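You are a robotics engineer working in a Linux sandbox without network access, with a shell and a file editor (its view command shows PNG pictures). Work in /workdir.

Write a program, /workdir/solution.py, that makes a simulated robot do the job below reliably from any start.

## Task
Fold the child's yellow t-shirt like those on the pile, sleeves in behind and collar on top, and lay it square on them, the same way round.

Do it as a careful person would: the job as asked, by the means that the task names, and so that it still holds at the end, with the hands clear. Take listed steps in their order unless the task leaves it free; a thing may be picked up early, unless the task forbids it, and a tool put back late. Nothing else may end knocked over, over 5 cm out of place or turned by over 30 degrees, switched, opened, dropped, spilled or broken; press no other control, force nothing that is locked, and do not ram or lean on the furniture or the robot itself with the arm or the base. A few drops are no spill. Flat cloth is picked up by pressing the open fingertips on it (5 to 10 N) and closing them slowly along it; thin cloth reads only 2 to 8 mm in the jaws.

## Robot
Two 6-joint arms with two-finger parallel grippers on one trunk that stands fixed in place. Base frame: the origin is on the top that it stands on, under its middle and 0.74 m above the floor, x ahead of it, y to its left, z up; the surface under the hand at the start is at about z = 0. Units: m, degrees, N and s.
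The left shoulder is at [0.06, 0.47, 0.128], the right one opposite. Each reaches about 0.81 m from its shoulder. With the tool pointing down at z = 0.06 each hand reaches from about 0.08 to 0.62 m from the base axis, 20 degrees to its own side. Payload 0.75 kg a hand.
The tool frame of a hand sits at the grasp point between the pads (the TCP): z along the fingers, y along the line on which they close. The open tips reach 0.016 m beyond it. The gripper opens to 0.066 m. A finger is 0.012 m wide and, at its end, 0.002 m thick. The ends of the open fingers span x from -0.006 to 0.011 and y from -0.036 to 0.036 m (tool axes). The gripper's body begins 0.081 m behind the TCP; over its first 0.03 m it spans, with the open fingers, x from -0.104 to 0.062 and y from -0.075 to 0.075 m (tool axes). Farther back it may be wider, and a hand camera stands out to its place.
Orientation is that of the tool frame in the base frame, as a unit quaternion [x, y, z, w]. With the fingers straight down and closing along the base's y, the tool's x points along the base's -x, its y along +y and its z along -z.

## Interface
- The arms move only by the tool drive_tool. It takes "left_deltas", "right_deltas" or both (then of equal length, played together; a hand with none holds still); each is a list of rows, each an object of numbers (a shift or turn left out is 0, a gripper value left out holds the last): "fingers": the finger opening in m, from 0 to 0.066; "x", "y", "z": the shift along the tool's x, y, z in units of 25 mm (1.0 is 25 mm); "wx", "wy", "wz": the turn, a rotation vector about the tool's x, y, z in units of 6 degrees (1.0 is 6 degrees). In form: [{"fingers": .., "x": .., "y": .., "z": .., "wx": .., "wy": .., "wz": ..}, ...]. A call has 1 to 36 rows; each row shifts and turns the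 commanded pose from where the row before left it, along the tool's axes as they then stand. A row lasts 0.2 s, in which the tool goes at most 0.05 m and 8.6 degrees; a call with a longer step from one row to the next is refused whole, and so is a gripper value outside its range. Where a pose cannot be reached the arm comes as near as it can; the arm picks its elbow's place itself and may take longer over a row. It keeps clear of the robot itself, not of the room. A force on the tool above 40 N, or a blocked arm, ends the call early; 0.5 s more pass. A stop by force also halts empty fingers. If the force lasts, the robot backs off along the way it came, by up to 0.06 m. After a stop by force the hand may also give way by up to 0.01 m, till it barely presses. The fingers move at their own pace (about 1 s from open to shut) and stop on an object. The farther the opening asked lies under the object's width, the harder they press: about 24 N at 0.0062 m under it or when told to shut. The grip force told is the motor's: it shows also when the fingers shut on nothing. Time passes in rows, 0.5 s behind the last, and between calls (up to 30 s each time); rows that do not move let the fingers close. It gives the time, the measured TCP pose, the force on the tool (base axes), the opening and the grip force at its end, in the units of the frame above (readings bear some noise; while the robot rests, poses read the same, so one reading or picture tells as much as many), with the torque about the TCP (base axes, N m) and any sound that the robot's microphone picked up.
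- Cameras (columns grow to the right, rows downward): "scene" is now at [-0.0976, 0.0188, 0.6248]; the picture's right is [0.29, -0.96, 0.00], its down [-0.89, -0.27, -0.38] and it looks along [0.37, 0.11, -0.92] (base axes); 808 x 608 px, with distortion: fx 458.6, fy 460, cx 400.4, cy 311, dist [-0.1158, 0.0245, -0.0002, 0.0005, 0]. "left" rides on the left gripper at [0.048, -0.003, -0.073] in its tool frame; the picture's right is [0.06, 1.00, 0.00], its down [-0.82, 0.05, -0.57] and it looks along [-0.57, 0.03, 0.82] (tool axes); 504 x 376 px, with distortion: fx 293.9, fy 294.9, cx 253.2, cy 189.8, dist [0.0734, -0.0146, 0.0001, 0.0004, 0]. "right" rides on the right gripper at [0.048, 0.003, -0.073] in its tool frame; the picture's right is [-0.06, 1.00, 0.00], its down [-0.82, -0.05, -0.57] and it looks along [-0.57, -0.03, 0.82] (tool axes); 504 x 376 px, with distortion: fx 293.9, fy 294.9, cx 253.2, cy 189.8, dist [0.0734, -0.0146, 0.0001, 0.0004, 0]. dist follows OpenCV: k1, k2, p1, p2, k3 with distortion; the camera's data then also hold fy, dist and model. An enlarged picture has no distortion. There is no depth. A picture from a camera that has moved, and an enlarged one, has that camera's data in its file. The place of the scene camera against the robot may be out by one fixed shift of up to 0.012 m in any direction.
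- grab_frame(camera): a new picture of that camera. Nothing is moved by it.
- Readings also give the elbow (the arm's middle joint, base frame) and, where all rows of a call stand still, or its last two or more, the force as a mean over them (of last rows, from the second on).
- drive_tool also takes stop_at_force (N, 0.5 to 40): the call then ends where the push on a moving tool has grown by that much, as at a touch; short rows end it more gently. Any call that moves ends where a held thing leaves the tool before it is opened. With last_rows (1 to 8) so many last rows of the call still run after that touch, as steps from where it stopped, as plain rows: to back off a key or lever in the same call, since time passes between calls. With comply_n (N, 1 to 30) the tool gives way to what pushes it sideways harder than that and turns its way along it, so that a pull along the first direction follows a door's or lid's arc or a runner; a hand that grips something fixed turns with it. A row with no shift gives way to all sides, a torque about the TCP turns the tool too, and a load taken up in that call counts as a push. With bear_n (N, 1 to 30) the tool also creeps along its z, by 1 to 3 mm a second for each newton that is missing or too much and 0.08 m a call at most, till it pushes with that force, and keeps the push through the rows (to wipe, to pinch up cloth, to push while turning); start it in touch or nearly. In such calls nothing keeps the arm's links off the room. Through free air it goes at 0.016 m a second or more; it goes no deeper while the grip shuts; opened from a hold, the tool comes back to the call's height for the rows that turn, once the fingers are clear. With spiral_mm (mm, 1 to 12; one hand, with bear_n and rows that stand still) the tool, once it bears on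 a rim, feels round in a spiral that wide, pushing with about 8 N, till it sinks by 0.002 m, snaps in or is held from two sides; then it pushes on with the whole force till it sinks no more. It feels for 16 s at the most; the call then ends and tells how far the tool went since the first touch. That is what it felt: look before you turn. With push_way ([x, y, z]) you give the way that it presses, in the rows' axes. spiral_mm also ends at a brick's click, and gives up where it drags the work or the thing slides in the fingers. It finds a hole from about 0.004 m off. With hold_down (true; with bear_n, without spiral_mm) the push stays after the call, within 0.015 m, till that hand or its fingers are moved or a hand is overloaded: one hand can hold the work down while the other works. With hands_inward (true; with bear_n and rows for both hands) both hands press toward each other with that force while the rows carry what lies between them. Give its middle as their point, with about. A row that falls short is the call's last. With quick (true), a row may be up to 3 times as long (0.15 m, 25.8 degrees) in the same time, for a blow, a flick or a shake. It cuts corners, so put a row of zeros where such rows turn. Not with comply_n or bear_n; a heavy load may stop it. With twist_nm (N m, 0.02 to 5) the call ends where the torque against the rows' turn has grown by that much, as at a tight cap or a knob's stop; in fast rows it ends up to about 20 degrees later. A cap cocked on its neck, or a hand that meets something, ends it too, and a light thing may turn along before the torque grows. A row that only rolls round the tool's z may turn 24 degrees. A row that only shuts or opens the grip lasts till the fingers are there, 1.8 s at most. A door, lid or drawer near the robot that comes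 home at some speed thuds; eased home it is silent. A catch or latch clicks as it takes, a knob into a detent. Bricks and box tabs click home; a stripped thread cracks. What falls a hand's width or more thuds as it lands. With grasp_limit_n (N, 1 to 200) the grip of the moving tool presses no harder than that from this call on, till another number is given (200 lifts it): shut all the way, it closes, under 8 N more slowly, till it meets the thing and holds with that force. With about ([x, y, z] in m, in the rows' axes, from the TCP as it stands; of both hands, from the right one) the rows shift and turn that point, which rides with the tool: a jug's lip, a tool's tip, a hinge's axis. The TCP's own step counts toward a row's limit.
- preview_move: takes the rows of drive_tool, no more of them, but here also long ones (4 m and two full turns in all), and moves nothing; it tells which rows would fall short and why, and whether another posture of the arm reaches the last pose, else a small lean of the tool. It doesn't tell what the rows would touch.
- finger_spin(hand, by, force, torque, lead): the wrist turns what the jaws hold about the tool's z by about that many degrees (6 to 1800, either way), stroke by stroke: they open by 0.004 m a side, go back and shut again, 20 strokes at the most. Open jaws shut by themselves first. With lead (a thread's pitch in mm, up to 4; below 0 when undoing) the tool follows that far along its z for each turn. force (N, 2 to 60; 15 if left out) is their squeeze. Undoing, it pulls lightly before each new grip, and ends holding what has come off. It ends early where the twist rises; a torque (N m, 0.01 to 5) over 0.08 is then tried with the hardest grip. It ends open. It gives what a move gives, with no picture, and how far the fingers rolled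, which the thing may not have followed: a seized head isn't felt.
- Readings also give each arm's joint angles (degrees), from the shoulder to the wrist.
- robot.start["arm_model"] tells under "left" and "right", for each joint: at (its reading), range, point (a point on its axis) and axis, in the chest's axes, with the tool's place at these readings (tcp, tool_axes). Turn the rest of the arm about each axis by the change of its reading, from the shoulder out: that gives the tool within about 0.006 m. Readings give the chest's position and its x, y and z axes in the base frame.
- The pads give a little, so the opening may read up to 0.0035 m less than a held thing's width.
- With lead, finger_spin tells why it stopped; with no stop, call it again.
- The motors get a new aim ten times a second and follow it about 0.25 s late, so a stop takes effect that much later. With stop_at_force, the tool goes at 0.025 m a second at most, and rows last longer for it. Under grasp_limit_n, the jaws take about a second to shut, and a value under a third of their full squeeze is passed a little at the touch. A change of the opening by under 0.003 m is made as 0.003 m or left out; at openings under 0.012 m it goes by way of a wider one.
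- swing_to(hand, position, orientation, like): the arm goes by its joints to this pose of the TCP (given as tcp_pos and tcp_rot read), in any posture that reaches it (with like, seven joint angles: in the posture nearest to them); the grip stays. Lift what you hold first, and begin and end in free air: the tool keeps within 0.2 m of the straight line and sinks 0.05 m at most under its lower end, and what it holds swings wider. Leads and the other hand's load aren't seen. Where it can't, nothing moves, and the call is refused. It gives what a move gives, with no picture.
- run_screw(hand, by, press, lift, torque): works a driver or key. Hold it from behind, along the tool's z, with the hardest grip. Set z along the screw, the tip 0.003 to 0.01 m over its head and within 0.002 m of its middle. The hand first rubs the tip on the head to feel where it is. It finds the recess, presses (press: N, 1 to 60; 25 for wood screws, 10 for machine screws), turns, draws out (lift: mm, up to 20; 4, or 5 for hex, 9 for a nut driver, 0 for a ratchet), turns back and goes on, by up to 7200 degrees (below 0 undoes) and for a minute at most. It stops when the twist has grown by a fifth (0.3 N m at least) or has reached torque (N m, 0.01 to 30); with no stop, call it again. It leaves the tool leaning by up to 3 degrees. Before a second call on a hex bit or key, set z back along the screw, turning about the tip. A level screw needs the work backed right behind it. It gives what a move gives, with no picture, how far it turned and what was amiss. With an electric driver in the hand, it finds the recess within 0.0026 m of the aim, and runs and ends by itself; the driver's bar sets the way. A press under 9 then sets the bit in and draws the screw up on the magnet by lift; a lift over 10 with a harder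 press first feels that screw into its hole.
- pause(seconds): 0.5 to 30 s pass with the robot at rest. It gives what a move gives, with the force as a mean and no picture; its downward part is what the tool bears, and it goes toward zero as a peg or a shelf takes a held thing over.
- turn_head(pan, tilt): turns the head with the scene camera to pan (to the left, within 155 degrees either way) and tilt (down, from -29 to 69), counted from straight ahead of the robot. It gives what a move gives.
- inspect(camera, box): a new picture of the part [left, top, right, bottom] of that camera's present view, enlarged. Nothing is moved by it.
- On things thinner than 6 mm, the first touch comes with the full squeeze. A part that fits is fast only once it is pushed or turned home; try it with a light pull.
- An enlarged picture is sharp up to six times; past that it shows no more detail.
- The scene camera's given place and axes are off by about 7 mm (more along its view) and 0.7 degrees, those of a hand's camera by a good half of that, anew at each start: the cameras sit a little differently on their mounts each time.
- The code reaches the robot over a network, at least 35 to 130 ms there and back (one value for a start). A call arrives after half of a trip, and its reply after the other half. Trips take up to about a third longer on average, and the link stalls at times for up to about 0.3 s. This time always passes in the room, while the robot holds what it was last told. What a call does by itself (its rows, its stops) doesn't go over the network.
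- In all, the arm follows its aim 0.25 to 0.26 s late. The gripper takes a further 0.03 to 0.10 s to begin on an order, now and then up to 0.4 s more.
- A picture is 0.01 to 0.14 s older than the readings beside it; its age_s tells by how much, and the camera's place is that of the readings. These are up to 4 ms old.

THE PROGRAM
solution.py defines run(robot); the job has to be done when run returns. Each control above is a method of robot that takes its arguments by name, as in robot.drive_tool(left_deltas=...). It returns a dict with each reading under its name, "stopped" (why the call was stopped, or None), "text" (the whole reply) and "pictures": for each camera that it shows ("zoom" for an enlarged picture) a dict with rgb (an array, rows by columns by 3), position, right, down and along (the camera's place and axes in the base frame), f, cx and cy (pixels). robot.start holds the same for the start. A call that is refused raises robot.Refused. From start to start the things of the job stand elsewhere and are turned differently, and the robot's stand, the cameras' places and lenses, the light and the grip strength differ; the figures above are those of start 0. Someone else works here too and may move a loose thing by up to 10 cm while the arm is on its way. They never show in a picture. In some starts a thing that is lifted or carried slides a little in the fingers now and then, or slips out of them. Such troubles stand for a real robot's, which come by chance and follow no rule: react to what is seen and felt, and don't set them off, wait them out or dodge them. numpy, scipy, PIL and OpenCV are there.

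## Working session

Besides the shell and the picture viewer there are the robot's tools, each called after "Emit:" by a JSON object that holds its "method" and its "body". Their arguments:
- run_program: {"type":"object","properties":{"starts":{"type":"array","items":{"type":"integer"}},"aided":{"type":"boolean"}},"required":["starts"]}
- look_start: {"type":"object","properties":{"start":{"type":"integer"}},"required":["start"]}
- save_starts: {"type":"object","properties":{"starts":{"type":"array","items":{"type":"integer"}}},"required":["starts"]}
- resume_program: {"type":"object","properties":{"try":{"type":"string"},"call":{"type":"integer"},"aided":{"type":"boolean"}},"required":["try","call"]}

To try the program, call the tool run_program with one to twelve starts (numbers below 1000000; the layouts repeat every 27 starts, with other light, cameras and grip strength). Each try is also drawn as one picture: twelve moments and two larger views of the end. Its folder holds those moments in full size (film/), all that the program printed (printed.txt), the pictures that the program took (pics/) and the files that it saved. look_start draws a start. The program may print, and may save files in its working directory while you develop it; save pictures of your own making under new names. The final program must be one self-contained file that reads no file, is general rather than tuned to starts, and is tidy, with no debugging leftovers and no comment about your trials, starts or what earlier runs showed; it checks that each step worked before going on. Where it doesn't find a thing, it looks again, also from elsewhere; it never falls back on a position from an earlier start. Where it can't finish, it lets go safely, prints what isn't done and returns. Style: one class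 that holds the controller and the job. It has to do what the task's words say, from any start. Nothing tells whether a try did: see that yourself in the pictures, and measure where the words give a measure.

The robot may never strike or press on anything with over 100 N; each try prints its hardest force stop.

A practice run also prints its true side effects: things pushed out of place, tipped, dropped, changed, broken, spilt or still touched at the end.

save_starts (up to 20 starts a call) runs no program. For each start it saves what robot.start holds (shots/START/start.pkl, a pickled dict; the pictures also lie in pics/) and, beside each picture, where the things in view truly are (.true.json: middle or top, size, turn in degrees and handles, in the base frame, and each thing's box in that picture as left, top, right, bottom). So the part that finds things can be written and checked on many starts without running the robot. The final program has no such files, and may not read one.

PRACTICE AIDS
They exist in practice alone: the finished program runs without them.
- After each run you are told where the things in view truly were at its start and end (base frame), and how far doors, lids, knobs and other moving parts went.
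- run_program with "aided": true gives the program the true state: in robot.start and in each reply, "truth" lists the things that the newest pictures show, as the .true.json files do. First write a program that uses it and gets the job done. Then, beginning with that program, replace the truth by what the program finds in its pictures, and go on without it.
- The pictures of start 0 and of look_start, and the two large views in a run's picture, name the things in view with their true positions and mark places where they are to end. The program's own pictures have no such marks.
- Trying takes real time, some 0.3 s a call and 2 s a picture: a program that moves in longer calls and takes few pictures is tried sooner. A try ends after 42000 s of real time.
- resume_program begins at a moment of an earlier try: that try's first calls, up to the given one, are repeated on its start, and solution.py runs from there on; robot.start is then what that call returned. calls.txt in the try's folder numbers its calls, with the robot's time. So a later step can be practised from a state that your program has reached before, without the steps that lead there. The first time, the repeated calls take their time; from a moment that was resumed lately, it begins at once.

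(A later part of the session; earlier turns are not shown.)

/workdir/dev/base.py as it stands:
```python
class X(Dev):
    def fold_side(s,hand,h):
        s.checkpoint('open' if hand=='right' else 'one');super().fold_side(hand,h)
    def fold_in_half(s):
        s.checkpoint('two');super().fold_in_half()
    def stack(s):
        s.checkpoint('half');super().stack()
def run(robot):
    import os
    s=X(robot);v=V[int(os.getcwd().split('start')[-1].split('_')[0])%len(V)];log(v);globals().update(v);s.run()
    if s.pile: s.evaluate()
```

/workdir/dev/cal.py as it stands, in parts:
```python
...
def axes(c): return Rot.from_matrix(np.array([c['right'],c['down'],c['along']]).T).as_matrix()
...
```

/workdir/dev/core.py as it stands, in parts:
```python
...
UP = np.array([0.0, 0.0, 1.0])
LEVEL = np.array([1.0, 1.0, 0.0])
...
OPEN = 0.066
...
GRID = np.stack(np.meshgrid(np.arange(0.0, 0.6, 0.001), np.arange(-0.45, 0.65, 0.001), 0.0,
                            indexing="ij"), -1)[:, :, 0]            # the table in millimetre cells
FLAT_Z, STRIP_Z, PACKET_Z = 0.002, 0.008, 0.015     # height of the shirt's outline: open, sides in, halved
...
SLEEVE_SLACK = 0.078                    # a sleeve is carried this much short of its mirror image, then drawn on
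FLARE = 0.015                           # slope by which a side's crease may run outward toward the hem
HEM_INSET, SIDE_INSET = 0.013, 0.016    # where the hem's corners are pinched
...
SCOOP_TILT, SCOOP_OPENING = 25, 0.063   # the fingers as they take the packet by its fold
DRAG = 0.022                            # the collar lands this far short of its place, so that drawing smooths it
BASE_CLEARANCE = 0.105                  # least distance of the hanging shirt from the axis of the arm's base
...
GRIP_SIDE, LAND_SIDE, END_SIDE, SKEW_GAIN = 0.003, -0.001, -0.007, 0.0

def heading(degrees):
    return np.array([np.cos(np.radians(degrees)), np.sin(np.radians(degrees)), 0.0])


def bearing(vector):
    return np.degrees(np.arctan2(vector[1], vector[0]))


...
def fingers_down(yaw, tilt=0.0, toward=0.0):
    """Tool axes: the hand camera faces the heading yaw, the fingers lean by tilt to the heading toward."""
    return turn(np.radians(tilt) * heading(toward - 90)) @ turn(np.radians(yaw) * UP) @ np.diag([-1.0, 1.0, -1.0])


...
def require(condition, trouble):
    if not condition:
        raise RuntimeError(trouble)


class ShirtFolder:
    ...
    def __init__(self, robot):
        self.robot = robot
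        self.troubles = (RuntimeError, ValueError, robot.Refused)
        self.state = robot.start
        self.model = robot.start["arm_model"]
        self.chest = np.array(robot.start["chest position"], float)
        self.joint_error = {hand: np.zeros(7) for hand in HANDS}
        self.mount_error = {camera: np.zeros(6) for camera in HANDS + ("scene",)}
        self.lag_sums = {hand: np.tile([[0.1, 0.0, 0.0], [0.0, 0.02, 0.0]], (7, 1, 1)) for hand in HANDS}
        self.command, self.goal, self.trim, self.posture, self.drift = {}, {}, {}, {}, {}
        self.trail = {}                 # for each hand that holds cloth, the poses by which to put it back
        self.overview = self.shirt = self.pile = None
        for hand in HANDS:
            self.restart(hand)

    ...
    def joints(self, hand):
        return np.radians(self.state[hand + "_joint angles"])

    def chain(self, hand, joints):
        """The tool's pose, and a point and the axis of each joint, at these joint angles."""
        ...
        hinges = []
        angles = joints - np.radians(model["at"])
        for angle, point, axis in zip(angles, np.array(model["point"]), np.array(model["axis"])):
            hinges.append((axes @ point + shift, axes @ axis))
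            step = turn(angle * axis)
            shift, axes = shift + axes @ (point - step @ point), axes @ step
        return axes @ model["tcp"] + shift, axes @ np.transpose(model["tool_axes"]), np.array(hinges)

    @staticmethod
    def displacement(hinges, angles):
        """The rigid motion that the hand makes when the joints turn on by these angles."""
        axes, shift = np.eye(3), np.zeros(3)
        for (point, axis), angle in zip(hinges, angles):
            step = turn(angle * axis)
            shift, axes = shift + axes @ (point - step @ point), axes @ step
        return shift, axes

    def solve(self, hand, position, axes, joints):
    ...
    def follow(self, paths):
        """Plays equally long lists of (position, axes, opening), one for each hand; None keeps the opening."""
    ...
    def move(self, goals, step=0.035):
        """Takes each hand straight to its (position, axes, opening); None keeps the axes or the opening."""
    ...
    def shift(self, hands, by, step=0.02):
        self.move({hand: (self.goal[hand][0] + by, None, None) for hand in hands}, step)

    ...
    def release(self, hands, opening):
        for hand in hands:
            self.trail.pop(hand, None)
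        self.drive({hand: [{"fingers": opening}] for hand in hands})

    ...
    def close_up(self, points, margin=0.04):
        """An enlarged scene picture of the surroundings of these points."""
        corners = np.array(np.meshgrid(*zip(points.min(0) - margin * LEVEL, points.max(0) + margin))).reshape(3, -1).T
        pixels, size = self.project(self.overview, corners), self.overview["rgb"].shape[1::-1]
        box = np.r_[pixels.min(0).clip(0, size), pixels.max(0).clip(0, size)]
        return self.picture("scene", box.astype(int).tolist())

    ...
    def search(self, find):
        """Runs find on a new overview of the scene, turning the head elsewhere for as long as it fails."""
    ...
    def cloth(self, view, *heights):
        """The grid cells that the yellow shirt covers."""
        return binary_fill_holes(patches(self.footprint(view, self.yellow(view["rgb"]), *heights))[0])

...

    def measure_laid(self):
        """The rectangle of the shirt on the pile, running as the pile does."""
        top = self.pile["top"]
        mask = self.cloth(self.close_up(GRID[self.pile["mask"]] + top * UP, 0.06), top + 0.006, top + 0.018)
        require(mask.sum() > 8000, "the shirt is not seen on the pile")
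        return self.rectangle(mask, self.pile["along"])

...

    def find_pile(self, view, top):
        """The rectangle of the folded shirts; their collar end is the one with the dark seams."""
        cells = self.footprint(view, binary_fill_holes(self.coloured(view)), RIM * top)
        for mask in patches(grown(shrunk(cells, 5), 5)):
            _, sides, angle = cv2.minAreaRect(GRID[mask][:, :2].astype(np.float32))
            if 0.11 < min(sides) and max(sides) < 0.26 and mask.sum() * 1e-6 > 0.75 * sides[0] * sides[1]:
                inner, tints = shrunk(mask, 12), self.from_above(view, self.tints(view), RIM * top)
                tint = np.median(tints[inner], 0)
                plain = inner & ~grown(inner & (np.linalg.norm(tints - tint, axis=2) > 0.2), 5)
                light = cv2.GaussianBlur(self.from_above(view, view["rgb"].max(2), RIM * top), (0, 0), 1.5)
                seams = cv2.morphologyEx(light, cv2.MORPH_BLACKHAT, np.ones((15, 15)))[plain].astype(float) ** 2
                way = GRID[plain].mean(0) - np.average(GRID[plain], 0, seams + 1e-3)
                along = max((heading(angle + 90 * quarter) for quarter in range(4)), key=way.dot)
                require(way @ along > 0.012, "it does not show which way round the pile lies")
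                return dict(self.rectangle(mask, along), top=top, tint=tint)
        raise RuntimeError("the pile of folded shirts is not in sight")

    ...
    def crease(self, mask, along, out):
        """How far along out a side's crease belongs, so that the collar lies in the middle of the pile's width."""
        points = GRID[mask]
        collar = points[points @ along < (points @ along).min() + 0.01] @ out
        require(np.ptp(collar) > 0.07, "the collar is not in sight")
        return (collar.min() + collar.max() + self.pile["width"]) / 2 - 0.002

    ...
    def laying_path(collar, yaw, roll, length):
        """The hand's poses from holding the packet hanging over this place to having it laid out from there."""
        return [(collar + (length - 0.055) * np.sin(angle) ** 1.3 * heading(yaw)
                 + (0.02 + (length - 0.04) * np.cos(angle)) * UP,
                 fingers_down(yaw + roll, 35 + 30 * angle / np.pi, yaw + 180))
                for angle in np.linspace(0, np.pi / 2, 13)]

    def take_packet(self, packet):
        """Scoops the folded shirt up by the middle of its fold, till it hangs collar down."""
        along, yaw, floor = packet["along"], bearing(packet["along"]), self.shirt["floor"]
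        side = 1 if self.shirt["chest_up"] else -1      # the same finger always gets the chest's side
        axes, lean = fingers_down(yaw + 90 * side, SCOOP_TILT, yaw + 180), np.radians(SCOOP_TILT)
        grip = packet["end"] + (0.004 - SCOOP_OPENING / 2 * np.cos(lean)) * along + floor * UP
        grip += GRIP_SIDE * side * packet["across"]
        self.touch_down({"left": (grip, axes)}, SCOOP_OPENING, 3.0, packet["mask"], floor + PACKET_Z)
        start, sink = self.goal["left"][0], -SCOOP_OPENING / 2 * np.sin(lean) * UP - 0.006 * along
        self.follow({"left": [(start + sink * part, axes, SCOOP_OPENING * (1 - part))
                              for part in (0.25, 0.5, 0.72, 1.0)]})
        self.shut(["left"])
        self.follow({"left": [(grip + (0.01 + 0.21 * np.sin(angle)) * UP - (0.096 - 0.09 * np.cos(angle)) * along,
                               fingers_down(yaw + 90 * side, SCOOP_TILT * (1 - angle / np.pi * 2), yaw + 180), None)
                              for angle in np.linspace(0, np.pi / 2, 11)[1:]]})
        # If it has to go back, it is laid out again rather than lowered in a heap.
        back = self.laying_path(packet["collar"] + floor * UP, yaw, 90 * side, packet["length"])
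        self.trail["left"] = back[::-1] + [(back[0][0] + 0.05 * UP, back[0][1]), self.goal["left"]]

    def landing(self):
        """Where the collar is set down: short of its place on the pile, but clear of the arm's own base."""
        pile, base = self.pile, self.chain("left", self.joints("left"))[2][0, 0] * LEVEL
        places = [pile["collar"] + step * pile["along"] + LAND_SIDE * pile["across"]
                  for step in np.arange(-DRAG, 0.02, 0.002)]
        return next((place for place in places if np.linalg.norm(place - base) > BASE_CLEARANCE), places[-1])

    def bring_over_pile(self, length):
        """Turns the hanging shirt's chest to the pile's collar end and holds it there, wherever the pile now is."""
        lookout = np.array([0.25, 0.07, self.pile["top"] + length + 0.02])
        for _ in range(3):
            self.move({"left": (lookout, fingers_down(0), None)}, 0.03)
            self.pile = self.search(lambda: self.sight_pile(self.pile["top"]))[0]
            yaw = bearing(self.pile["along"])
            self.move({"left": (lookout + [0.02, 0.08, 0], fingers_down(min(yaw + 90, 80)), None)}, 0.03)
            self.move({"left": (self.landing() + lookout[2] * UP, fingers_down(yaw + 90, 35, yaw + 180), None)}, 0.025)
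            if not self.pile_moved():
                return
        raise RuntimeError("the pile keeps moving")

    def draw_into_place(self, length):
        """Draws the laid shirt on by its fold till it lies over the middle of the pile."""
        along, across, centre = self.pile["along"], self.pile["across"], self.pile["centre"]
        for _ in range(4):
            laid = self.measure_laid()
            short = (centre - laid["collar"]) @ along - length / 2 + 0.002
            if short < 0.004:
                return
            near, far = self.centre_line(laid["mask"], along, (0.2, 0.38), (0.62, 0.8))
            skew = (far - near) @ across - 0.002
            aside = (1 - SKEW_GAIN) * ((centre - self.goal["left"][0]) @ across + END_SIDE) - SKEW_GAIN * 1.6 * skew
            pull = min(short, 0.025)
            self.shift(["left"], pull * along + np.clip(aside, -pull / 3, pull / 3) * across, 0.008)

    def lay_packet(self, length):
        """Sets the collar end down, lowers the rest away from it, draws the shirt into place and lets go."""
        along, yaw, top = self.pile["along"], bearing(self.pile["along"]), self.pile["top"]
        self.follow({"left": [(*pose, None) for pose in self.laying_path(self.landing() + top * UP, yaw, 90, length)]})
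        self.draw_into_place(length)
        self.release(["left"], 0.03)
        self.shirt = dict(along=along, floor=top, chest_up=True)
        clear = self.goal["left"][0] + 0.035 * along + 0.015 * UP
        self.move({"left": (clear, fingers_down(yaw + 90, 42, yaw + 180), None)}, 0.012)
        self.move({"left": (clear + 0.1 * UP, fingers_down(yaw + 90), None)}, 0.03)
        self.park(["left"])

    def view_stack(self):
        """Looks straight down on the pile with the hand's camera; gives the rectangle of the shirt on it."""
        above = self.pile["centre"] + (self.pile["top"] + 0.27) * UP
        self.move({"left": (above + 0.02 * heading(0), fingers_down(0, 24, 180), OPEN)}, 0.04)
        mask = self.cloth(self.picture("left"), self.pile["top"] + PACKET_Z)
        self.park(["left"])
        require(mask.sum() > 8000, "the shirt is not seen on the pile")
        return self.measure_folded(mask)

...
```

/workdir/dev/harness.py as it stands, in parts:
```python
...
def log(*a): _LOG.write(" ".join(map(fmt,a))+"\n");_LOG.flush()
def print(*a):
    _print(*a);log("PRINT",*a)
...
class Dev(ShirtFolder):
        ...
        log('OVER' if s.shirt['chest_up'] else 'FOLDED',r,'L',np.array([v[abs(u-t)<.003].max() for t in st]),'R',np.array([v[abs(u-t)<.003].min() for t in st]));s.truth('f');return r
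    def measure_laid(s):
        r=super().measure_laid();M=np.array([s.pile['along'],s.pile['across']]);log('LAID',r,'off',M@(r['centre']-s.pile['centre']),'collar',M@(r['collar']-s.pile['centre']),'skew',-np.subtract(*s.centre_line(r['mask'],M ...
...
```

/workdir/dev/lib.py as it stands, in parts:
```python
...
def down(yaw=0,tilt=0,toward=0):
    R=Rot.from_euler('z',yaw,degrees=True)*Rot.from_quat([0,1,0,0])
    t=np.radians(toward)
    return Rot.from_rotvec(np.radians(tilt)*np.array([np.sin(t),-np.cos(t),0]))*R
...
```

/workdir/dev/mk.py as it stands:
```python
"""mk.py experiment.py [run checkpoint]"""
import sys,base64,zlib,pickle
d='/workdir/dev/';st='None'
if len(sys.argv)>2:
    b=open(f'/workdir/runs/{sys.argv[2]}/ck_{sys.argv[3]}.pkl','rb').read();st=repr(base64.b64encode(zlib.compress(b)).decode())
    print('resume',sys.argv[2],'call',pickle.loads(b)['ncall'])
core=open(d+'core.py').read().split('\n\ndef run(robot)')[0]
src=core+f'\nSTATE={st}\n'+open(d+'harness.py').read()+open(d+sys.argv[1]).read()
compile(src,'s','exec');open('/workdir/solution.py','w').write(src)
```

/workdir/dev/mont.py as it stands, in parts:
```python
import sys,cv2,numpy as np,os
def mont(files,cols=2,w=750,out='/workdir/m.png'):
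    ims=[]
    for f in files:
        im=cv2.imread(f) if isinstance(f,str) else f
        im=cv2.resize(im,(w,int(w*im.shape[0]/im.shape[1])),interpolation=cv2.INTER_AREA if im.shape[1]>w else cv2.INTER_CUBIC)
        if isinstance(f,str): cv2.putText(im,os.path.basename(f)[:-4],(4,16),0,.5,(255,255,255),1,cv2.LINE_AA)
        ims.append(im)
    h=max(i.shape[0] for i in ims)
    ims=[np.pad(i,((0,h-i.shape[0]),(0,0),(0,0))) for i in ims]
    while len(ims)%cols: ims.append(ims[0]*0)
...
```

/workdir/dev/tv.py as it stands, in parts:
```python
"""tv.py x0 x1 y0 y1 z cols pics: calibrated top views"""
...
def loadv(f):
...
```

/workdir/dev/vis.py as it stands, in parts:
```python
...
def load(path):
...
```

```bash
cd /workdir/dev; cp core.py core_023.py; python3 - <<'EOF'
s=open('core.py').read()
def rep(a,b,n=1):
    global s
    assert s.count(a)==n,(s.count(a),a)
    s=s.replace(a,b)
def between(a,b,new):
    global s
    i=s.index(a);j=s.index(b,i) if b else len(s)
    s=s[:i]+new+s[j:]
between('DRAG = 0.022','def heading(','''DRAG = 0.028                            # the collar lands this far short of its place, so that drawing smooths it
LAYING_SKEW = 2.0                       # degrees to the left by which the shirt tends to come down turned
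BASE_RADIUS = 0.112                     # the room that the left arm's base takes up
EDGE_TOLERANCE, JUT_TOLERANCE, TWIST_TOLERANCE = 0.025, 0.015, 12


''')
rep('''FLARE = 0.015 ''','''CREASE_ALLOWANCE = 0.003                # added on each side, as the packet narrows when it is carried
FLARE = 0.015 ''')
rep('self.pile["width"]) / 2 - 0.002','self.pile["width"]) / 2 + CREASE_ALLOWANCE')
rep('''        grip += GRIP_SIDE * side * packet["across"]
''','''        grip -= 0.003 * axes[:, 0]                      # the fingertips are not centred on the tool's axis
''')
between('    def landing(self):','    def bring_over_pile','''    def clear_of_base(self, offset, margin):
        """The least offset along the pile, from this one on, at which the collar keeps clear of the arm's base."""
        base = self.chain("left", self.joints("left"))[2][0, 0] * LEVEL - self.pile["collar"]
        beside = max(abs(base @ self.pile["across"]) - 0.06, 0.0)
        if beside > BASE_RADIUS + margin:
            return offset
        return np.clip(base @ self.pile["along"] + np.sqrt((BASE_RADIUS + margin) ** 2 - beside ** 2), offset, 0.015)

    def landing(self):
        """Where on the pile the collar is set down."""
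        return self.pile["collar"] + self.clear_of_base(-DRAG, 0.0) * self.pile["along"]

''')
between('    def draw_into_place(self','        self.release(["left"], 0.03)\n        self.shirt','''    def draw_into_place(self, along):
        """Draws the laid shirt on by its fold till it lies over the middle of the pile."""
        top = self.pile["top"]
        middle = self.pile["centre"] + (0.004 + self.clear_of_base(0.0, 0.016)) * along
        for _ in range(4):
            mask = self.cloth(self.close_up(GRID[self.pile["mask"]] + top * UP, 0.06), top + 0.006, top + 0.018)
            require(mask.sum() > 8000, "the shirt is not seen on the pile")
            short = (middle - GRID[mask].mean(0)) @ along
            if short < 0.003:
                return
            self.shift(["left"], min(short, 0.025) * along, 0.008)

    def lay_packet(self, length):
        """Sets the collar end down, lowers the rest away from it, draws the shirt into place and lets go."""
        yaw, top = bearing(self.pile["along"]) - LAYING_SKEW, self.pile["top"]
        along = heading(yaw)
        self.follow({"left": [(*pose, None) for pose in self.laying_path(self.landing() + top * UP, yaw, 90, length)]})
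        self.draw_into_place(along)
''')
between('    def measure_laid(self):','    @staticmethod\n    def measure_open_shirt','')
rep('''        above = self.pile["centre"] + (self.pile["top"] + 0.27) * UP
        self.move({"left": (above + 0.02 * heading(0), fingers_down(0, 24, 180), OPEN)}, 0.04)
''','''        above = self.pile["centre"] + (self.pile["top"] + 0.25) * UP
        self.move({"left": (above, fingers_down(0, 21, 180), OPEN)}, 0.04)
''')
rep('self.overview = self.shirt = self.pile = None','self.overview = self.shirt = self.pile = self.laid = None')
open('core.py','w').write(s)
s=open('harness.py').read()
between('    def measure_laid(s):','    def find_pile',"    def clear_of_base(s,a,b):\n        r=super().clear_of_base(a,b);log('CLEAR',a,float(r));return r\n")
open('harness.py','w').write(s)
EOF
cp base.py h9.py; echo "V=[dict(CREASE_ALLOWANCE=.003,FLARE=.015),dict(CREASE_ALLOWANCE=.003,FLARE=.003),dict(CREASE_ALLOWANCE=.006,FLARE=.003)]" >> h9.py
sed -i "s/%len(V)\]/\/\/27%len(V)]/" h9.py; python3 mk.py h9.py; python3 - <<'E'
for s in (251,278,305,244,271,298,243,275,301,253,282,310): print(s,s%27,s//27%3,end=' | ')
E
```

```text
251 8 0 | 278 8 1 | 305 8 2 | 244 1 0 | 271 1 1 | 298 1 2 | 243 0 0 | 275 5 1 | 301 4 2 | 253 10 0 | 282 12 1 | 310 13 2 | 
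```

Emit:
{"method": "run_program", "body": {"starts": [251,278,305,244,271,298,243,275,301,253,282,310], "aided": true}}

```text
start 251: the program ran to its end; ended at 190 s after 143 calls; force stops 0; side effects: none; picture: runs/024_start251/film.png
truly, at the start (base frame, m): yellow t-shirt middle [0.241, 0.02, 0.002], its own corners (two of the hem, then the upper outer ends) [[0.424, 0.155, 0.002], [0.423, -0.114, 0.005], [0.154, -0.189, 0.003], [0.154, 0.229, 0.003]], the middle of its top edge [0.081, 0.02, 0.002], 100% lying open; folded pink t-shirt middle [0.237, 0.358, 0.03], turned 66.0 degrees; folded teal t-shirt middle [0.244, 0.368, 0.01], turned 64.0 degrees
truly, at the end (base frame, m): yellow t-shirt middle [0.26, 0.355, 0.057], its own corners (two of the hem, then the upper outer ends) [[0.178, 0.343, 0.042], [0.211, 0.47, 0.034], [0.247, 0.314, 0.067], [0.276, 0.397, 0.055]], the middle of its top edge [0.179, 0.39, 0.042], 28% lying open; folded pink t-shirt middle [0.237, 0.358, 0.03], turned 66.0 degrees; folded teal t-shirt middle [0.244, 0.368, 0.01], turned 64.0 degrees
The shirt lies folded on the pile.

start 278: the program ran to its end; ended at 231 s after 168 calls; force stops 0; side effects: none; picture: runs/024_start278/film.png
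truly, at the start (base frame, m): yellow t-shirt middle [0.241, 0.02, 0.002], its own corners (two of the hem, then the upper outer ends) [[0.424, 0.155, 0.002], [0.423, -0.114, 0.005], [0.154, -0.189, 0.003], [0.154, 0.229, 0.003]], the middle of its top edge [0.081, 0.02, 0.002], 100% lying open; folded pink t-shirt middle [0.237, 0.358, 0.03], turned 66.0 degrees; folded teal t-shirt middle [0.244, 0.368, 0.01], turned 64.0 degrees
truly, at the end (base frame, m): yellow t-shirt middle [0.263, 0.354, 0.058], its own corners (two of the hem, then the upper outer ends) [[0.21, 0.38, 0.042], [0.233, 0.357, 0.042], [0.198, 0.354, 0.041], [0.233, 0.392, 0.06]], the middle of its top edge [0.189, 0.391, 0.042], 28% lying open; folded pink t-shirt middle [0.237, 0.358, 0.03], turned 66.0 degrees; folded teal t-shirt middle [0.244, 0.368, 0.01], turned 64.0 degrees
Stopped: the shirt was moved. Not done: laying it square on the pile.

start 305: the program ran to its end; ended at 193 s after 140 calls; force stops 0; side effects: none; picture: runs/024_start305/film.png
truly, at the start (base frame, m): yellow t-shirt middle [0.241, 0.02, 0.002], its own corners (two of the hem, then the upper outer ends) [[0.424, 0.155, 0.002], [0.423, -0.114, 0.005], [0.154, -0.189, 0.003], [0.154, 0.229, 0.003]], the middle of its top edge [0.081, 0.02, 0.002], 100% lying open; folded pink t-shirt middle [0.237, 0.358, 0.03], turned 66.0 degrees; folded teal t-shirt middle [0.244, 0.368, 0.01], turned 64.0 degrees
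truly, at the end (base frame, m): yellow t-shirt middle [0.262, 0.347, 0.057], its own corners (two of the hem, then the upper outer ends) [[0.191, 0.313, 0.044], [0.219, 0.451, 0.044], [0.239, 0.316, 0.053], [0.253, 0.389, 0.051]], the middle of its top edge [0.175, 0.378, 0.046], 28% lying open; folded pink t-shirt middle [0.237, 0.358, 0.03], turned 66.0 degrees; folded teal t-shirt middle [0.244, 0.368, 0.01], turned 64.0 degrees
The shirt lies on the pile, but is not folded neatly: its size differs from that of the other shirts.

start 244: the program ran to its end; ended at 177 s after 135 calls; force stops 0; side effects: none; picture: runs/024_start244/film.png
truly, at the start (base frame, m): yellow t-shirt middle [0.241, 0.02, 0.002], its own corners (two of the hem, then the upper outer ends) [[0.424, 0.155, 0.002], [0.423, -0.114, 0.005], [0.154, -0.189, 0.003], [0.154, 0.229, 0.003]], the middle of its top edge [0.081, 0.02, 0.002], 100% lying open; folded pink t-shirt middle [0.255, 0.354, 0.03], turned 64.0 degrees; folded teal t-shirt middle [0.262, 0.362, 0.01], turned 62.0 degrees
truly, at the end (base frame, m): yellow t-shirt middle [0.265, 0.345, 0.057], its own corners (two of the hem, then the upper outer ends) [[0.169, 0.345, 0.047], [0.238, 0.424, 0.044], [0.247, 0.328, 0.045], [0.262, 0.382, 0.067]], the middle of its top edge [0.194, 0.372, 0.042], 27% lying open; folded pink t-shirt middle [0.255, 0.354, 0.03], turned 64.0 degrees; folded teal t-shirt middle [0.262, 0.362, 0.01], turned 62.0 degrees
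The shirt lies folded on the pile.

start 271: the program ran to its end; ended at 183 s after 136 calls; force stops 0; side effects: none; picture: runs/024_start271/film.png
truly, at the start (base frame, m): yellow t-shirt middle [0.241, 0.02, 0.002], its own corners (two of the hem, then the upper outer ends) [[0.423, 0.155, 0.002], [0.424, -0.114, 0.005], [0.154, -0.189, 0.003], [0.153, 0.229, 0.003]], the middle of its top edge [0.081, 0.02, 0.002], 100% lying open; folded pink t-shirt middle [0.255, 0.354, 0.03], turned 64.0 degrees; folded teal t-shirt middle [0.262, 0.363, 0.01], turned 62.0 degrees
truly, at the end (base frame, m): yellow t-shirt middle [0.265, 0.351, 0.057], its own corners (two of the hem, then the upper outer ends) [[0.173, 0.366, 0.042], [0.208, 0.452, 0.03], [0.243, 0.324, 0.065], [0.276, 0.382, 0.059]], the middle of its top edge [0.185, 0.378, 0.059], 28% lying open; folded pink t-shirt middle [0.255, 0.354, 0.03], turned 64.0 degrees; folded teal t-shirt middle [0.262, 0.363, 0.01], turned 62.0 degrees
The shirt lies folded on the pile.

start 298: the program ran to its end; ended at 186 s after 138 calls; force stops 0; side effects: none; picture: runs/024_start298/film.png
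truly, at the start (base frame, m): yellow t-shirt middle [0.241, 0.02, 0.002], its own corners (two of the hem, then the upper outer ends) [[0.423, 0.155, 0.002], [0.424, -0.114, 0.005], [0.154, -0.189, 0.003], [0.153, 0.229, 0.003]], the middle of its top edge [0.081, 0.02, 0.002], 100% lying open; folded pink t-shirt middle [0.255, 0.354, 0.03], turned 64.0 degrees; folded teal t-shirt middle [0.262, 0.363, 0.01], turned 62.0 degrees
truly, at the end (base frame, m): yellow t-shirt middle [0.261, 0.352, 0.059], its own corners (two of the hem, then the upper outer ends) [[0.181, 0.351, 0.042], [0.208, 0.434, 0.042], [0.255, 0.34, 0.046], [0.257, 0.369, 0.07]], the middle of its top edge [0.185, 0.374, 0.054], 25% lying open; folded pink t-shirt middle [0.255, 0.354, 0.03], turned 64.0 degrees; folded teal t-shirt middle [0.262, 0.363, 0.01], turned 62.0 degrees
The shirt lies folded on the pile.

start 243: the program ran to its end; ended at 188 s after 139 calls; force stops 0; side effects: none; picture: runs/024_start243/film.png
truly, at the start (base frame, m): yellow t-shirt middle [0.241, 0.02, 0.002], its own corners (two of the hem, then the upper outer ends) [[0.424, 0.155, 0.002], [0.423, -0.114, 0.005], [0.154, -0.189, 0.003], [0.154, 0.229, 0.003]], the middle of its top edge [0.081, 0.02, 0.002], 100% lying open; folded pink t-shirt middle [0.295, 0.366, 0.03], turned 113.0 degrees; folded teal t-shirt middle [0.295, 0.369, 0.01], turned 110.0 degrees
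truly, at the end (base frame, m): yellow t-shirt middle [0.31, 0.365, 0.056], its own corners (two of the hem, then the upper outer ends) [[0.279, 0.248, 0.033], [0.232, 0.385, 0.042], [0.318, 0.331, 0.048], [0.28, 0.4, 0.067]], the middle of its top edge [0.226, 0.332, 0.042], 30% lying open; folded pink t-shirt middle [0.295, 0.366, 0.03], turned 113.0 degrees; folded teal t-shirt middle [0.295, 0.369, 0.01], turned 110.0 degrees
The shirt lies folded on the pile.

start 275: the program ran to its end; ended at 196 s after 139 calls; force stops 0; side effects: none; picture: runs/024_start275/film.png
truly, at the start (base frame, m): yellow t-shirt middle [0.241, 0.02, 0.002], its own corners (two of the hem, then the upper outer ends) [[0.424, 0.155, 0.002], [0.423, -0.114, 0.005], [0.154, -0.189, 0.003], [0.154, 0.229, 0.003]], the middle of its top edge [0.081, 0.02, 0.002], 100% lying open; folded pink t-shirt middle [0.247, 0.363, 0.03], turned 126.0 degrees; folded teal t-shirt middle [0.246, 0.374, 0.01], turned 123.0 degrees
truly, at the end (base frame, m): yellow t-shirt middle [0.257, 0.367, 0.055], its own corners (two of the hem, then the upper outer ends) [[0.196, 0.293, 0.042], [0.177, 0.369, 0.052], [0.285, 0.328, 0.059], [0.223, 0.394, 0.059]], the middle of its top edge [0.183, 0.309, 0.044], 28% lying open; folded pink t-shirt middle [0.247, 0.363, 0.03], turned 126.0 degrees; folded teal t-shirt middle [0.246, 0.374, 0.01], turned 123.0 degrees
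The shirt lies folded on the pile.

start 301: the program ran to its end; ended at 195 s after 142 calls; force stops 0; side effects: none; picture: runs/024_start301/film.png
truly, at the start (base frame, m): yellow t-shirt middle [0.241, 0.02, 0.002], its own corners (two of the hem, then the upper outer ends) [[0.424, 0.155, 0.002], [0.423, -0.114, 0.005], [0.154, -0.189, 0.003], [0.154, 0.229, 0.003]], the middle of its top edge [0.081, 0.02, 0.002], 100% lying open; folded pink t-shirt middle [0.275, 0.416, 0.03], turned 65.0 degrees; folded teal t-shirt middle [0.282, 0.425, 0.01], turned 62.0 degrees
truly, at the end (base frame, m): yellow t-shirt middle [0.283, 0.406, 0.059], its own corners (two of the hem, then the upper outer ends) [[0.195, 0.383, 0.041], [0.234, 0.48, 0.049], [0.267, 0.381, 0.05], [0.281, 0.418, 0.073]], the middle of its top edge [0.202, 0.431, 0.055], 26% lying open; folded pink t-shirt middle [0.275, 0.416, 0.03], turned 65.0 degrees; folded teal t-shirt middle [0.282, 0.425, 0.01], turned 62.0 degrees
The shirt lies folded on the pile.

start 253: the program ran to its end; ended at 183 s after 137 calls; force stops 0; side effects: none; picture: runs/024_start253/film.png
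truly, at the start (base frame, m): yellow t-shirt middle [0.241, 0.02, 0.002], its own corners (two of the hem, then the upper outer ends) [[0.423, 0.155, 0.002], [0.424, -0.114, 0.005], [0.154, -0.189, 0.003], [0.153, 0.229, 0.003]], the middle of its top edge [0.081, 0.02, 0.002], 100% lying open; folded pink t-shirt middle [0.279, 0.386, 0.03], turned 71.0 degrees; folded teal t-shirt middle [0.285, 0.399, 0.01], turned 68.0 degrees
truly, at the end (base frame, m): yellow t-shirt middle [0.294, 0.383, 0.055], its own corners (two of the hem, then the upper outer ends) [[0.186, 0.393, 0.051], [0.23, 0.49, 0.034], [0.275, 0.342, 0.063], [0.309, 0.426, 0.058]], the middle of its top edge [0.211, 0.403, 0.054], 28% lying open; folded pink t-shirt middle [0.279, 0.386, 0.03], turned 71.0 degrees; folded teal t-shirt middle [0.285, 0.399, 0.01], turned 68.0 degrees
The shirt lies folded on the pile.

start 282: the program ran to its end; ended at 182 s after 135 calls; force stops 0; side effects: none; picture: runs/024_start282/film.png
truly, at the start (base frame, m): yellow t-shirt middle [0.241, 0.02, 0.002], its own corners (two of the hem, then the upper outer ends) [[0.423, 0.155, 0.002], [0.424, -0.114, 0.005], [0.154, -0.189, 0.003], [0.153, 0.229, 0.003]], the middle of its top edge [0.081, 0.02, 0.002], 100% lying open; folded pink t-shirt middle [0.327, 0.365, 0.03], turned 90.0 degrees; folded teal t-shirt middle [0.33, 0.375, 0.01], turned 88.0 degrees
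truly, at the end (base frame, m): yellow t-shirt middle [0.34, 0.365, 0.055], its own corners (two of the hem, then the upper outer ends) [[0.252, 0.332, 0.042], [0.254, 0.436, 0.051], [0.333, 0.311, 0.062], [0.328, 0.409, 0.058]], the middle of its top edge [0.247, 0.368, 0.043], 28% lying open; folded pink t-shirt middle [0.327, 0.365, 0.03], turned 90.0 degrees; folded teal t-shirt middle [0.33, 0.375, 0.01], turned 88.0 degrees
The shirt lies folded on the pile.

start 310: the program ran to its end; ended at 188 s after 137 calls; force stops 0; side effects: none; picture: runs/024_start310/film.png
truly, at the start (base frame, m): yellow t-shirt middle [0.241, 0.02, 0.002], its own corners (two of the hem, then the upper outer ends) [[0.424, 0.155, 0.002], [0.423, -0.114, 0.005], [0.154, -0.189, 0.003], [0.154, 0.229, 0.003]], the middle of its top edge [0.081, 0.02, 0.002], 100% lying open; folded pink t-shirt middle [0.278, 0.417, 0.03], turned 100.0 degrees; folded teal t-shirt middle [0.278, 0.421, 0.01], turned 97.0 degrees
truly, at the end (base frame, m): yellow t-shirt middle [0.298, 0.425, 0.056], its own corners (two of the hem, then the upper outer ends) [[0.22, 0.365, 0.042], [0.212, 0.473, 0.042], [0.308, 0.395, 0.052], [0.281, 0.447, 0.062]], the middle of its top edge [0.211, 0.404, 0.046], 29% lying open; folded pink t-shirt middle [0.278, 0.417, 0.03], turned 100.0 degrees; folded teal t-shirt middle [0.278, 0.421, 0.01], turned 97.0 degrees
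The shirt lies folded on the pile.
```

```bash
cd /workdir/dev; python3 q.py 024 | sed 's/CREASE_ALLOWANCE/CA/'; python3 rep.py 024 over 0; for d in ../runs/024_start*; do echo ${d:17} $(grep -h "^FOLDED" $d/log.txt | head -1 | sed 's/.* L \[/L [/') $(grep -h "^FOLDED" $d/log.txt | tail -1 | cut -d' ' -f2-4) $(grep -h BACKOUT $d/log.txt | cut -c22-70); done
```

```text
024 243 rect 183x173 ang 0 fill 0.85 w [158, 165, 154] edges u 5,10 v -16,-5 neck 6 top 78 op 6.6>5.3 | CA:0.003,FLARE:0.015  
024 244 rect 182x156 ang 2 fill 0.85 w [148, 154, 119] edges u 0,4 v -5,-10 neck -3 top 77 op 8.0>5.1 | CA:0.003,FLARE:0.015  
024 251 rect 185x162 ang -7 fill 0.85 w [155, 159, 149] edges u 4,4 v 9,17 neck -7 top 80 op 6.4>6.2 | CA:0.003,FLARE:0.015  
024 253 rect 185x167 ang 0 fill 0.84 w [166, 161, 122] edges u -1,6 v 1,6 neck -10 top 80 op 6.4>6.2 | CA:0.003,FLARE:0.015  
024 271 rect 179x167 ang 4 fill 0.86 w [164, 159, 97] edges u -2,5 v -1,3 neck -10 top 83 op 7.0>6.0 | CA:0.003,FLARE:0.003  
024 275 rect 182x166 ang 0 fill 0.85 w [135, 164, 134] edges u -2,2 v -1,3 neck -7 top 82 op 7.6>5.3 | CA:0.003,FLARE:0.003  
024 278 rect 196x177 ang 3 fill 0.75 w [172, 147, 80] edges u 8,29 v 1,15 neck 3 top 85 op 5.0>3.5 | CA:0.003,FLARE:0.003 BACKOUTBACKOUTBACKOUT 
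024 282 rect 187x160 ang -3 fill 0.88 w [151, 158, 154] edges u 1,7 v 0,3 neck 2 top 84 op 7.6>5.3 | CA:0.003,FLARE:0.003  
024 298 rect 182x154 ang 9 fill 0.81 w [113, 144, 126] edges u -10,-5 v -1,-5 neck -10 top 90 op 7.9>6.1 | CA:0.006,FLARE:0.003  
024 301 rect 177x162 ang 4 fill 0.82 w [131, 149, 156] edges u -3,-2 v -7,-7 neck -10 top 89 op 7.3>6.1 | CA:0.006,FLARE:0.003  
024 305 rect 188x173 ang 8 fill 0.79 w [147, 160, 100] edges u -1,16 v -3,2 neck -6 top 85 op 5.6>3.7 | CA:0.006,FLARE:0.003  
024 310 rect 181x171 ang 0 fill 0.84 w [150, 170, 142] edges u 6,9 v 3,12 neck -9 top 80 op 7.3>4.2 | CA:0.006,FLARE:0.003  
243 L [78 78 78 81 82 82 83] R [-75 -78 -79 -81 -81 -83 -84] length=0.1773 width=0.1628 jut=0.0059
244 L [82 81 80 82 82 83 82] R [-82 -82 -80 -81 -82 -83 -84] length=0.1820 width=0.1662 jut=0.0028
251 L [75 76 76 79 83 83 84] R [-72 -76 -77 -79 -81 -83 -87] length=0.1717 width=0.1606 jut=0.0068
253 L [79 78 77 78 80 79 80] R [-75 -77 -77 -78 -80 -80 -80] length=0.1778 width=0.1571 jut=0.0034
271 L [81 81 79 80 81 83 84] R [-79 -80 -80 -82 -82 -83 -81] length=0.1747 width=0.1697 jut=0.0055
275 L [77 77 77 78 81 84 84] R [-73 -75 -77 -80 -82 -83 -84] length=0.1817 width=0.1622 jut=0.0054
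278 L [80 80 78 79 79 80 82] R [-77 -79 -79 -78 -79 -80 -82] length=0.1889 width=0.1624 jut=0.0054 the shirt does not lie square on the pile ['atte the shirt was moved ['attempt', 'stack', 'stack' the shirt was moved ['attempt', 'stack', 'stack'
282 L [71 73 72 75 77 78 80] R [-70 -71 -73 -75 -76 -78 -79] length=0.1782 width=0.1572 jut=0.0094
298 L [85 85 84 85 87 88 88] R [-82 -85 -85 -85 -86 -88 -90] length=0.1847 width=0.1748 jut=0.0053
301 L [87 87 84 86 86 87 87] R [-85 -87 -87 -85 -86 -87 -88] length=0.1801 width=0.1745 jut=0.0070
305 L [77 78 77 80 81 82 84] R [-74 -77 -77 -79 -81 -82 -83] length=0.1829 width=0.1673 jut=0.0047
310 L [82 82 82 84 86 89 91] R [-79 -82 -83 -84 -86 -89 -91] length=0.1784 width=0.1729 jut=0.0081
```

View /workdir/m_over.png

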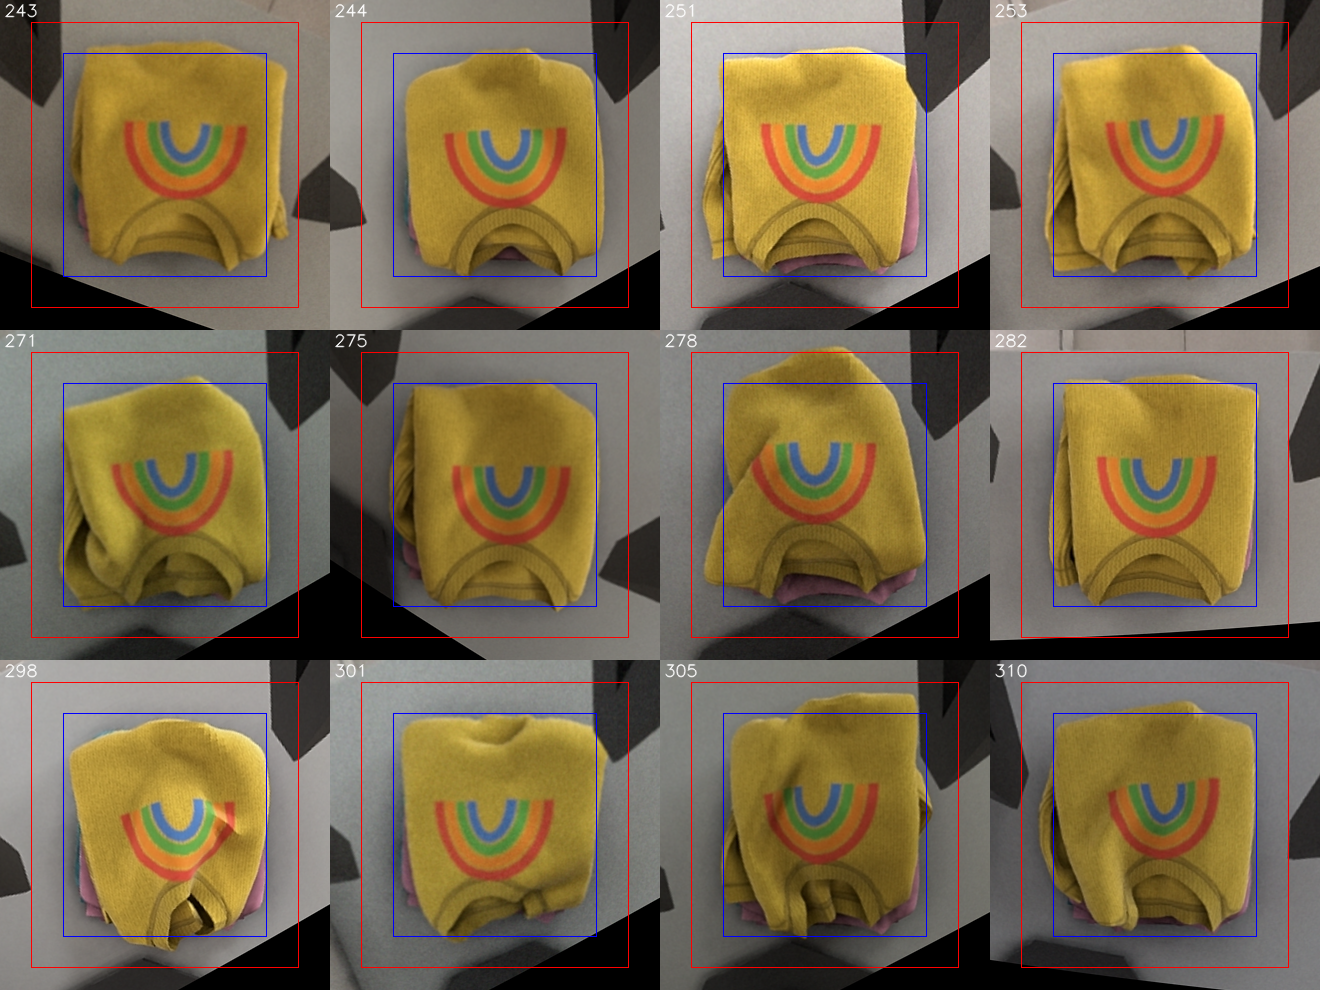

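```bash
cd /workdir/dev; cat > wid.py <<'E'
import sys,glob,re
from tv import *
R=[]
for run,ca in(('021',0),('022',-3),('023',-2),('024',None)):
  for d in sorted(glob.glob(f'/workdir/runs/{run}_start*')):
    L=open(d+'/log.txt').read();c=ca if ca is not None else 1e3*float(re.search(r"ALLOWANCE': ([\d.]+)",L)[1])
    tgt=float(re.findall(r'PILE length=\S+ width=(\S+)',L)[-1])*500+c
    parts=L.split('== CHECKPOINT')
    for k,side in((1,1),(2,-1)):
        P=parts[k];pics=re.findall(r'pic (p\d+_(?:pull_in|fold_side)_z)',P)[1:]
        hs=[np.array(x.split(),float) for x in re.findall(r' (?:pull_in|fold_over|carry_sle|release) \w \S+ \S+ \[(.*?)\]',P.split(' release ')[0])]
        W=[]
        for p in (pics[0],pics[-2],pics[-1]):
            j,v=loadv(f'{d}/{p}.png');G=GRID[j.cloth(v,STRIP_Z)]*1e3;u=G[:,0]-G[:,0].min();col=G[u<10,1];y=side*(G[:,1]-(col.min()+col.max())/2)
            W.append([y[abs(u-s)<3].max()-tgt for s in(60,180,310)])
        m=re.findall(r'pull_in \w \S+ \S+ \[(.*?)\]',P);mv=(hs[-1]-hs[-1-len(m)])[:2]*[1,-side]
        R.append(np.r_[int(run),int(d.split('start')[-1]),side,np.ravel(W),mv,len(m),tgt])
np.save('wid.npy',R)
E
python3 wid.py; python3 - <<'E'
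import numpy as np
R=np.load('/workdir/dev/wid.npy');np.set_printoptions(linewidth=150,suppress=True,precision=1)
print('cols: carried chest,mid,hem | last look | after stroke | move along,in, n')
for s in(1,-1):
    r=R[R[:,2]==s];print(s,'mean',r[:,3:15].mean(0));print('   sd',r[:,3:15].std(0))
print(R[R[:,0]>=23][:,1:15].round().astype(int))
E
```

```text
cols: carried chest,mid,hem | last look | after stroke | move along,in, n
1 mean [ 0.1 -1.2  0.8 -0.4 -2.4 -0.9 -0.5 -1.1  1.  -1.1  1.4  0.5]
   sd [3.4 3.4 5.8 3.2 2.5 4.1 3.1 3.  4.1 2.2 3.  0.7]
-1 mean [ 0.2 -0.6 -0.2 -0.3 -1.5 -1.3 -0.4 -0.4  1.1 -0.2  1.2  0.3]
   sd [3.6 3.4 5.  3.2 2.8 4.8 4.  3.7 4.5 1.  2.3 0.5]
[[162   1  -2  -6  -7  -2  -6  -7  -2  -6  -6   0   0   0]
 [162  -1  -3  -3  -2  -3  -3  -2  -2  -3  -1   0   0   0]
 [163   1   5   0  -1   5   0  -1   5   4   4   0   0   0]
 [163  -1   2   3   4   0   0   3   2   3   4  -1   3   1]
 [164   1   2   3   4  -1  -1   1   1   3   5   0   5   1]
 [164  -1   3   1  -2   3   1  -2   5   4   4   0   0   0]
 [165   1   6   9  19   1   0   4   0   0   4  -7  15   1]
 [165  -1   0  -5  -6   0  -5  -6   1  -2  -4   0   0   0]
 [167   1   5   3   4   2  -4  -4   3  -2  -3  -1   6   1]
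 [167  -1   4  -5  -7   4  -5  -7   6   2   0   0   0   0]
 [168   1   3  -6  -8   3  -6  -8   2  -4  -7   0   0   0]
 [168  -1  -1   2   8  -1   2   8  -2   2   8   0   0   0]
 [170   1  -4  -2   4  -4  -2   4  -4  -4   4  -5   0   2]
 [170  -1   5   4   4   2   1  -1   4   4   5  -1   7   1]
 [171   1  -3  -4  -2  -3  -4  -2  -3  -3  -1   0   0   0]
 [171  -1   3  -6 -11   3  -6 -11   3  -2  -4   0   0   0]
 [173   1  -2   2   6  -3  -2   3  -3  -1   5  -1   4   2]
 [173  -1   1   3   6   1   3   6   1   4   6   0   0   0]
 [190   1   2  -5  -7   2  -5  -7   4  -1  -4   0   0   0]
 [190  -1   4   2  -3   4   2  -3   6   4   4   0   0   0]
 [197   1   5  -1  -2   5  -1  -2   4   2   0   0   0   0]
 [197  -1   5   3  -2   3  -3  -7   5   1  -4  -1   4   1]
 [224   1   0   2   4  -2  -3  -1  -2  -1   2  -1   5   1]
 [224  -1  -3  -3   2  -3  -3   1  -5  -4  -1   0   1   1]
 [243   1  -3  -5  -6  -3  -5  -6  -3  -4  -5   0   0   0]
 [243  -1   1   3   6  -1   2   6  -3   1   6   2   4   1]
 [244   1   1  -2  -5   1  -2  -5   1  -1   0   0   0   0]
 [244  -1   1  -1  -3   1  -1  -3   2  -1  -1   0   0   0]
 [251   1  -5  -1   6  -6  -4   0  -6  -4   0  -6   0   2]
 [251  -1  -3   0   4  -3   0   4  -3   0   5   0   0   0]
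 [253   1  -5  -7  -4  -5  -7  -4  -5  -5  -2   0   0   0]
 [253  -1  -2  -4  -5  -2  -4  -5  -1  -2  -2   0   0   0]
 [271   1   0  -1   2   0  -1   2   0  -1   4   0   0   0]
 [271  -1   1  -1  -7   1  -1  -7   0   0  -2   0   0   0]
 [275   1  -6  -1   7  -5  -7  -2  -5  -6  -2  -8   1   1]
 [275  -1   0   2   4   0   2   4  -3   3   6   0   0   0]
 [278   1   2  -1   1   2  -1   1   2   1   4   0   0   0]
 [278  -1  -5  -2   1  -6  -3   1  -6  -8  -7  -5   0   2]
 [282   1  -1  -2  -1  -1  -2  -1  -1  -2  -1   0   0   0]
 [282  -1 -13  -8  -4 -13  -8  -4 -12  -8  -4   0   0   0]
 [298   1   3   5  10   1  -1   3   1   2   8  -2   6   1]
 [298  -1   1  -3  -6   1  -3  -6   1  -3  -5   0   0   0]
 [301   1   3  -4  -5   3  -4  -5   3   0   2   0   0   0]
 [301  -1   1   2   6   0  -2  -2  -1  -3  -2  -4   4   1]
 [305   1  -4  -2   6  -5  -3  -2  -4  -3  -1  -6   1   1]
 [305  -1  -6  -7  -5  -6  -7  -5  -6  -4   0   0   0   0]
 [310   1  -1  -3  -1  -1  -3  -1  -1  -3   1   0   0   0]
 [310  -1   0   0   4   0   0   4   0   3   9   0   0   0]]
```

```bash
cd /workdir/dev; python3 rep.py 024 pack; python3 mont.py 4 400 ../runs/024_start278/p*_lay_hem_z.png $(ls ../runs/024_start278/p*_stack_z.png | head -1) $(ls ../runs/024_start278/p*_draw_into_place_z.png | head -1) $(ls ../runs/024_start278/p*_touch_down_s.png | tail -1); python3 -c "
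import cv2,numpy as np
a=cv2.imread('/workdir/m_pack.png');b=cv2.imread('/workdir/m.png');b=cv2.resize(b,(a.shape[1],b.shape[0]*a.shape[1]//b.shape[1]));cv2.imwrite('/workdir/m.png',np.vstack([a,b]))"; grep -E "TRUTH f" ../runs/024_start278/log.txt | head -2 | cut -c1-260; grep -E " (take_hem|lay_hem|shut|release) " ../runs/024_start278/log.txt | sed -n 5,14p | cut -c1-100
```

```text
TRUTH f {'name': 'yellow t-shirt', 'centre': [0.239, 0.023, 0.007], 'corners': [[0.088, 0.1, 0.004], [0.083, -0.05, 0.004], [0.418, -0.057, 0.012], [0.42, 0.106, 0.01]], 'top_z': 0.025, 'lies_open': 0.56, 'neck': [0.08, 0.02, 0.002]}
TRUTH f {'name': 'yellow t-shirt', 'centre': [0.231, 0.017, 0.012], 'corners': [[0.138, 0.086, 0.017], [0.144, -0.056, 0.004], [0.311, -0.057, 0.017], [0.295, 0.095, 0.019]], 'top_z': 0.038, 'lies_open': 0.3, 'neck': [0.141, 0.015, 0.002]}
#102 shut l t138 r1001 [394  90   0] e [-2 -5  4] F [-2.2, 1.0, 7.6] op 6.3 
#102 shut r t138 r1001 [395 -30   6] e [-3  5 10] F [-2.8, -2.6, 11.3] op 3.0 
#103 take_hem l t140 r1052 [444 101  13] e [ 0 -3  1] F [-10.1, 5.5, 0.0] op 4.0 
#103 take_hem r t140 r1052 [447 -41  15] e [0 1 3] F [-9.0, -6.7, -0.1] op 3.0 
#105 lay_hem l t145 r1177 [182  96  43] e [3 0 3] F [2.0, -1.9, 2.4] op 4.0 
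#105 lay_hem r t145 r1177 [187 -49  42] e [4 1 2] F [1.6, 1.5, 3.3] op 3.0 
#106 release l t147 r1224 [181  96  42] e [3 0 2] F [-0.9, 0.9, -0.6] op 45.0 
#106 release r t147 r1224 [187 -51  39] e [ 4 -1 -1] F [1.6, 0.8, 2.1] op 45.2 
#107 lay_hem l t148 r1261 [162  99 107] e [ 3  3 -3] F [0.6, 0.9, -4.4] op 45.0 
#107 lay_hem r t148 r1261 [167 -52 109] e [ 4 -1 -1] F [0.9, -1.5, -5.1] op 45.2 
```

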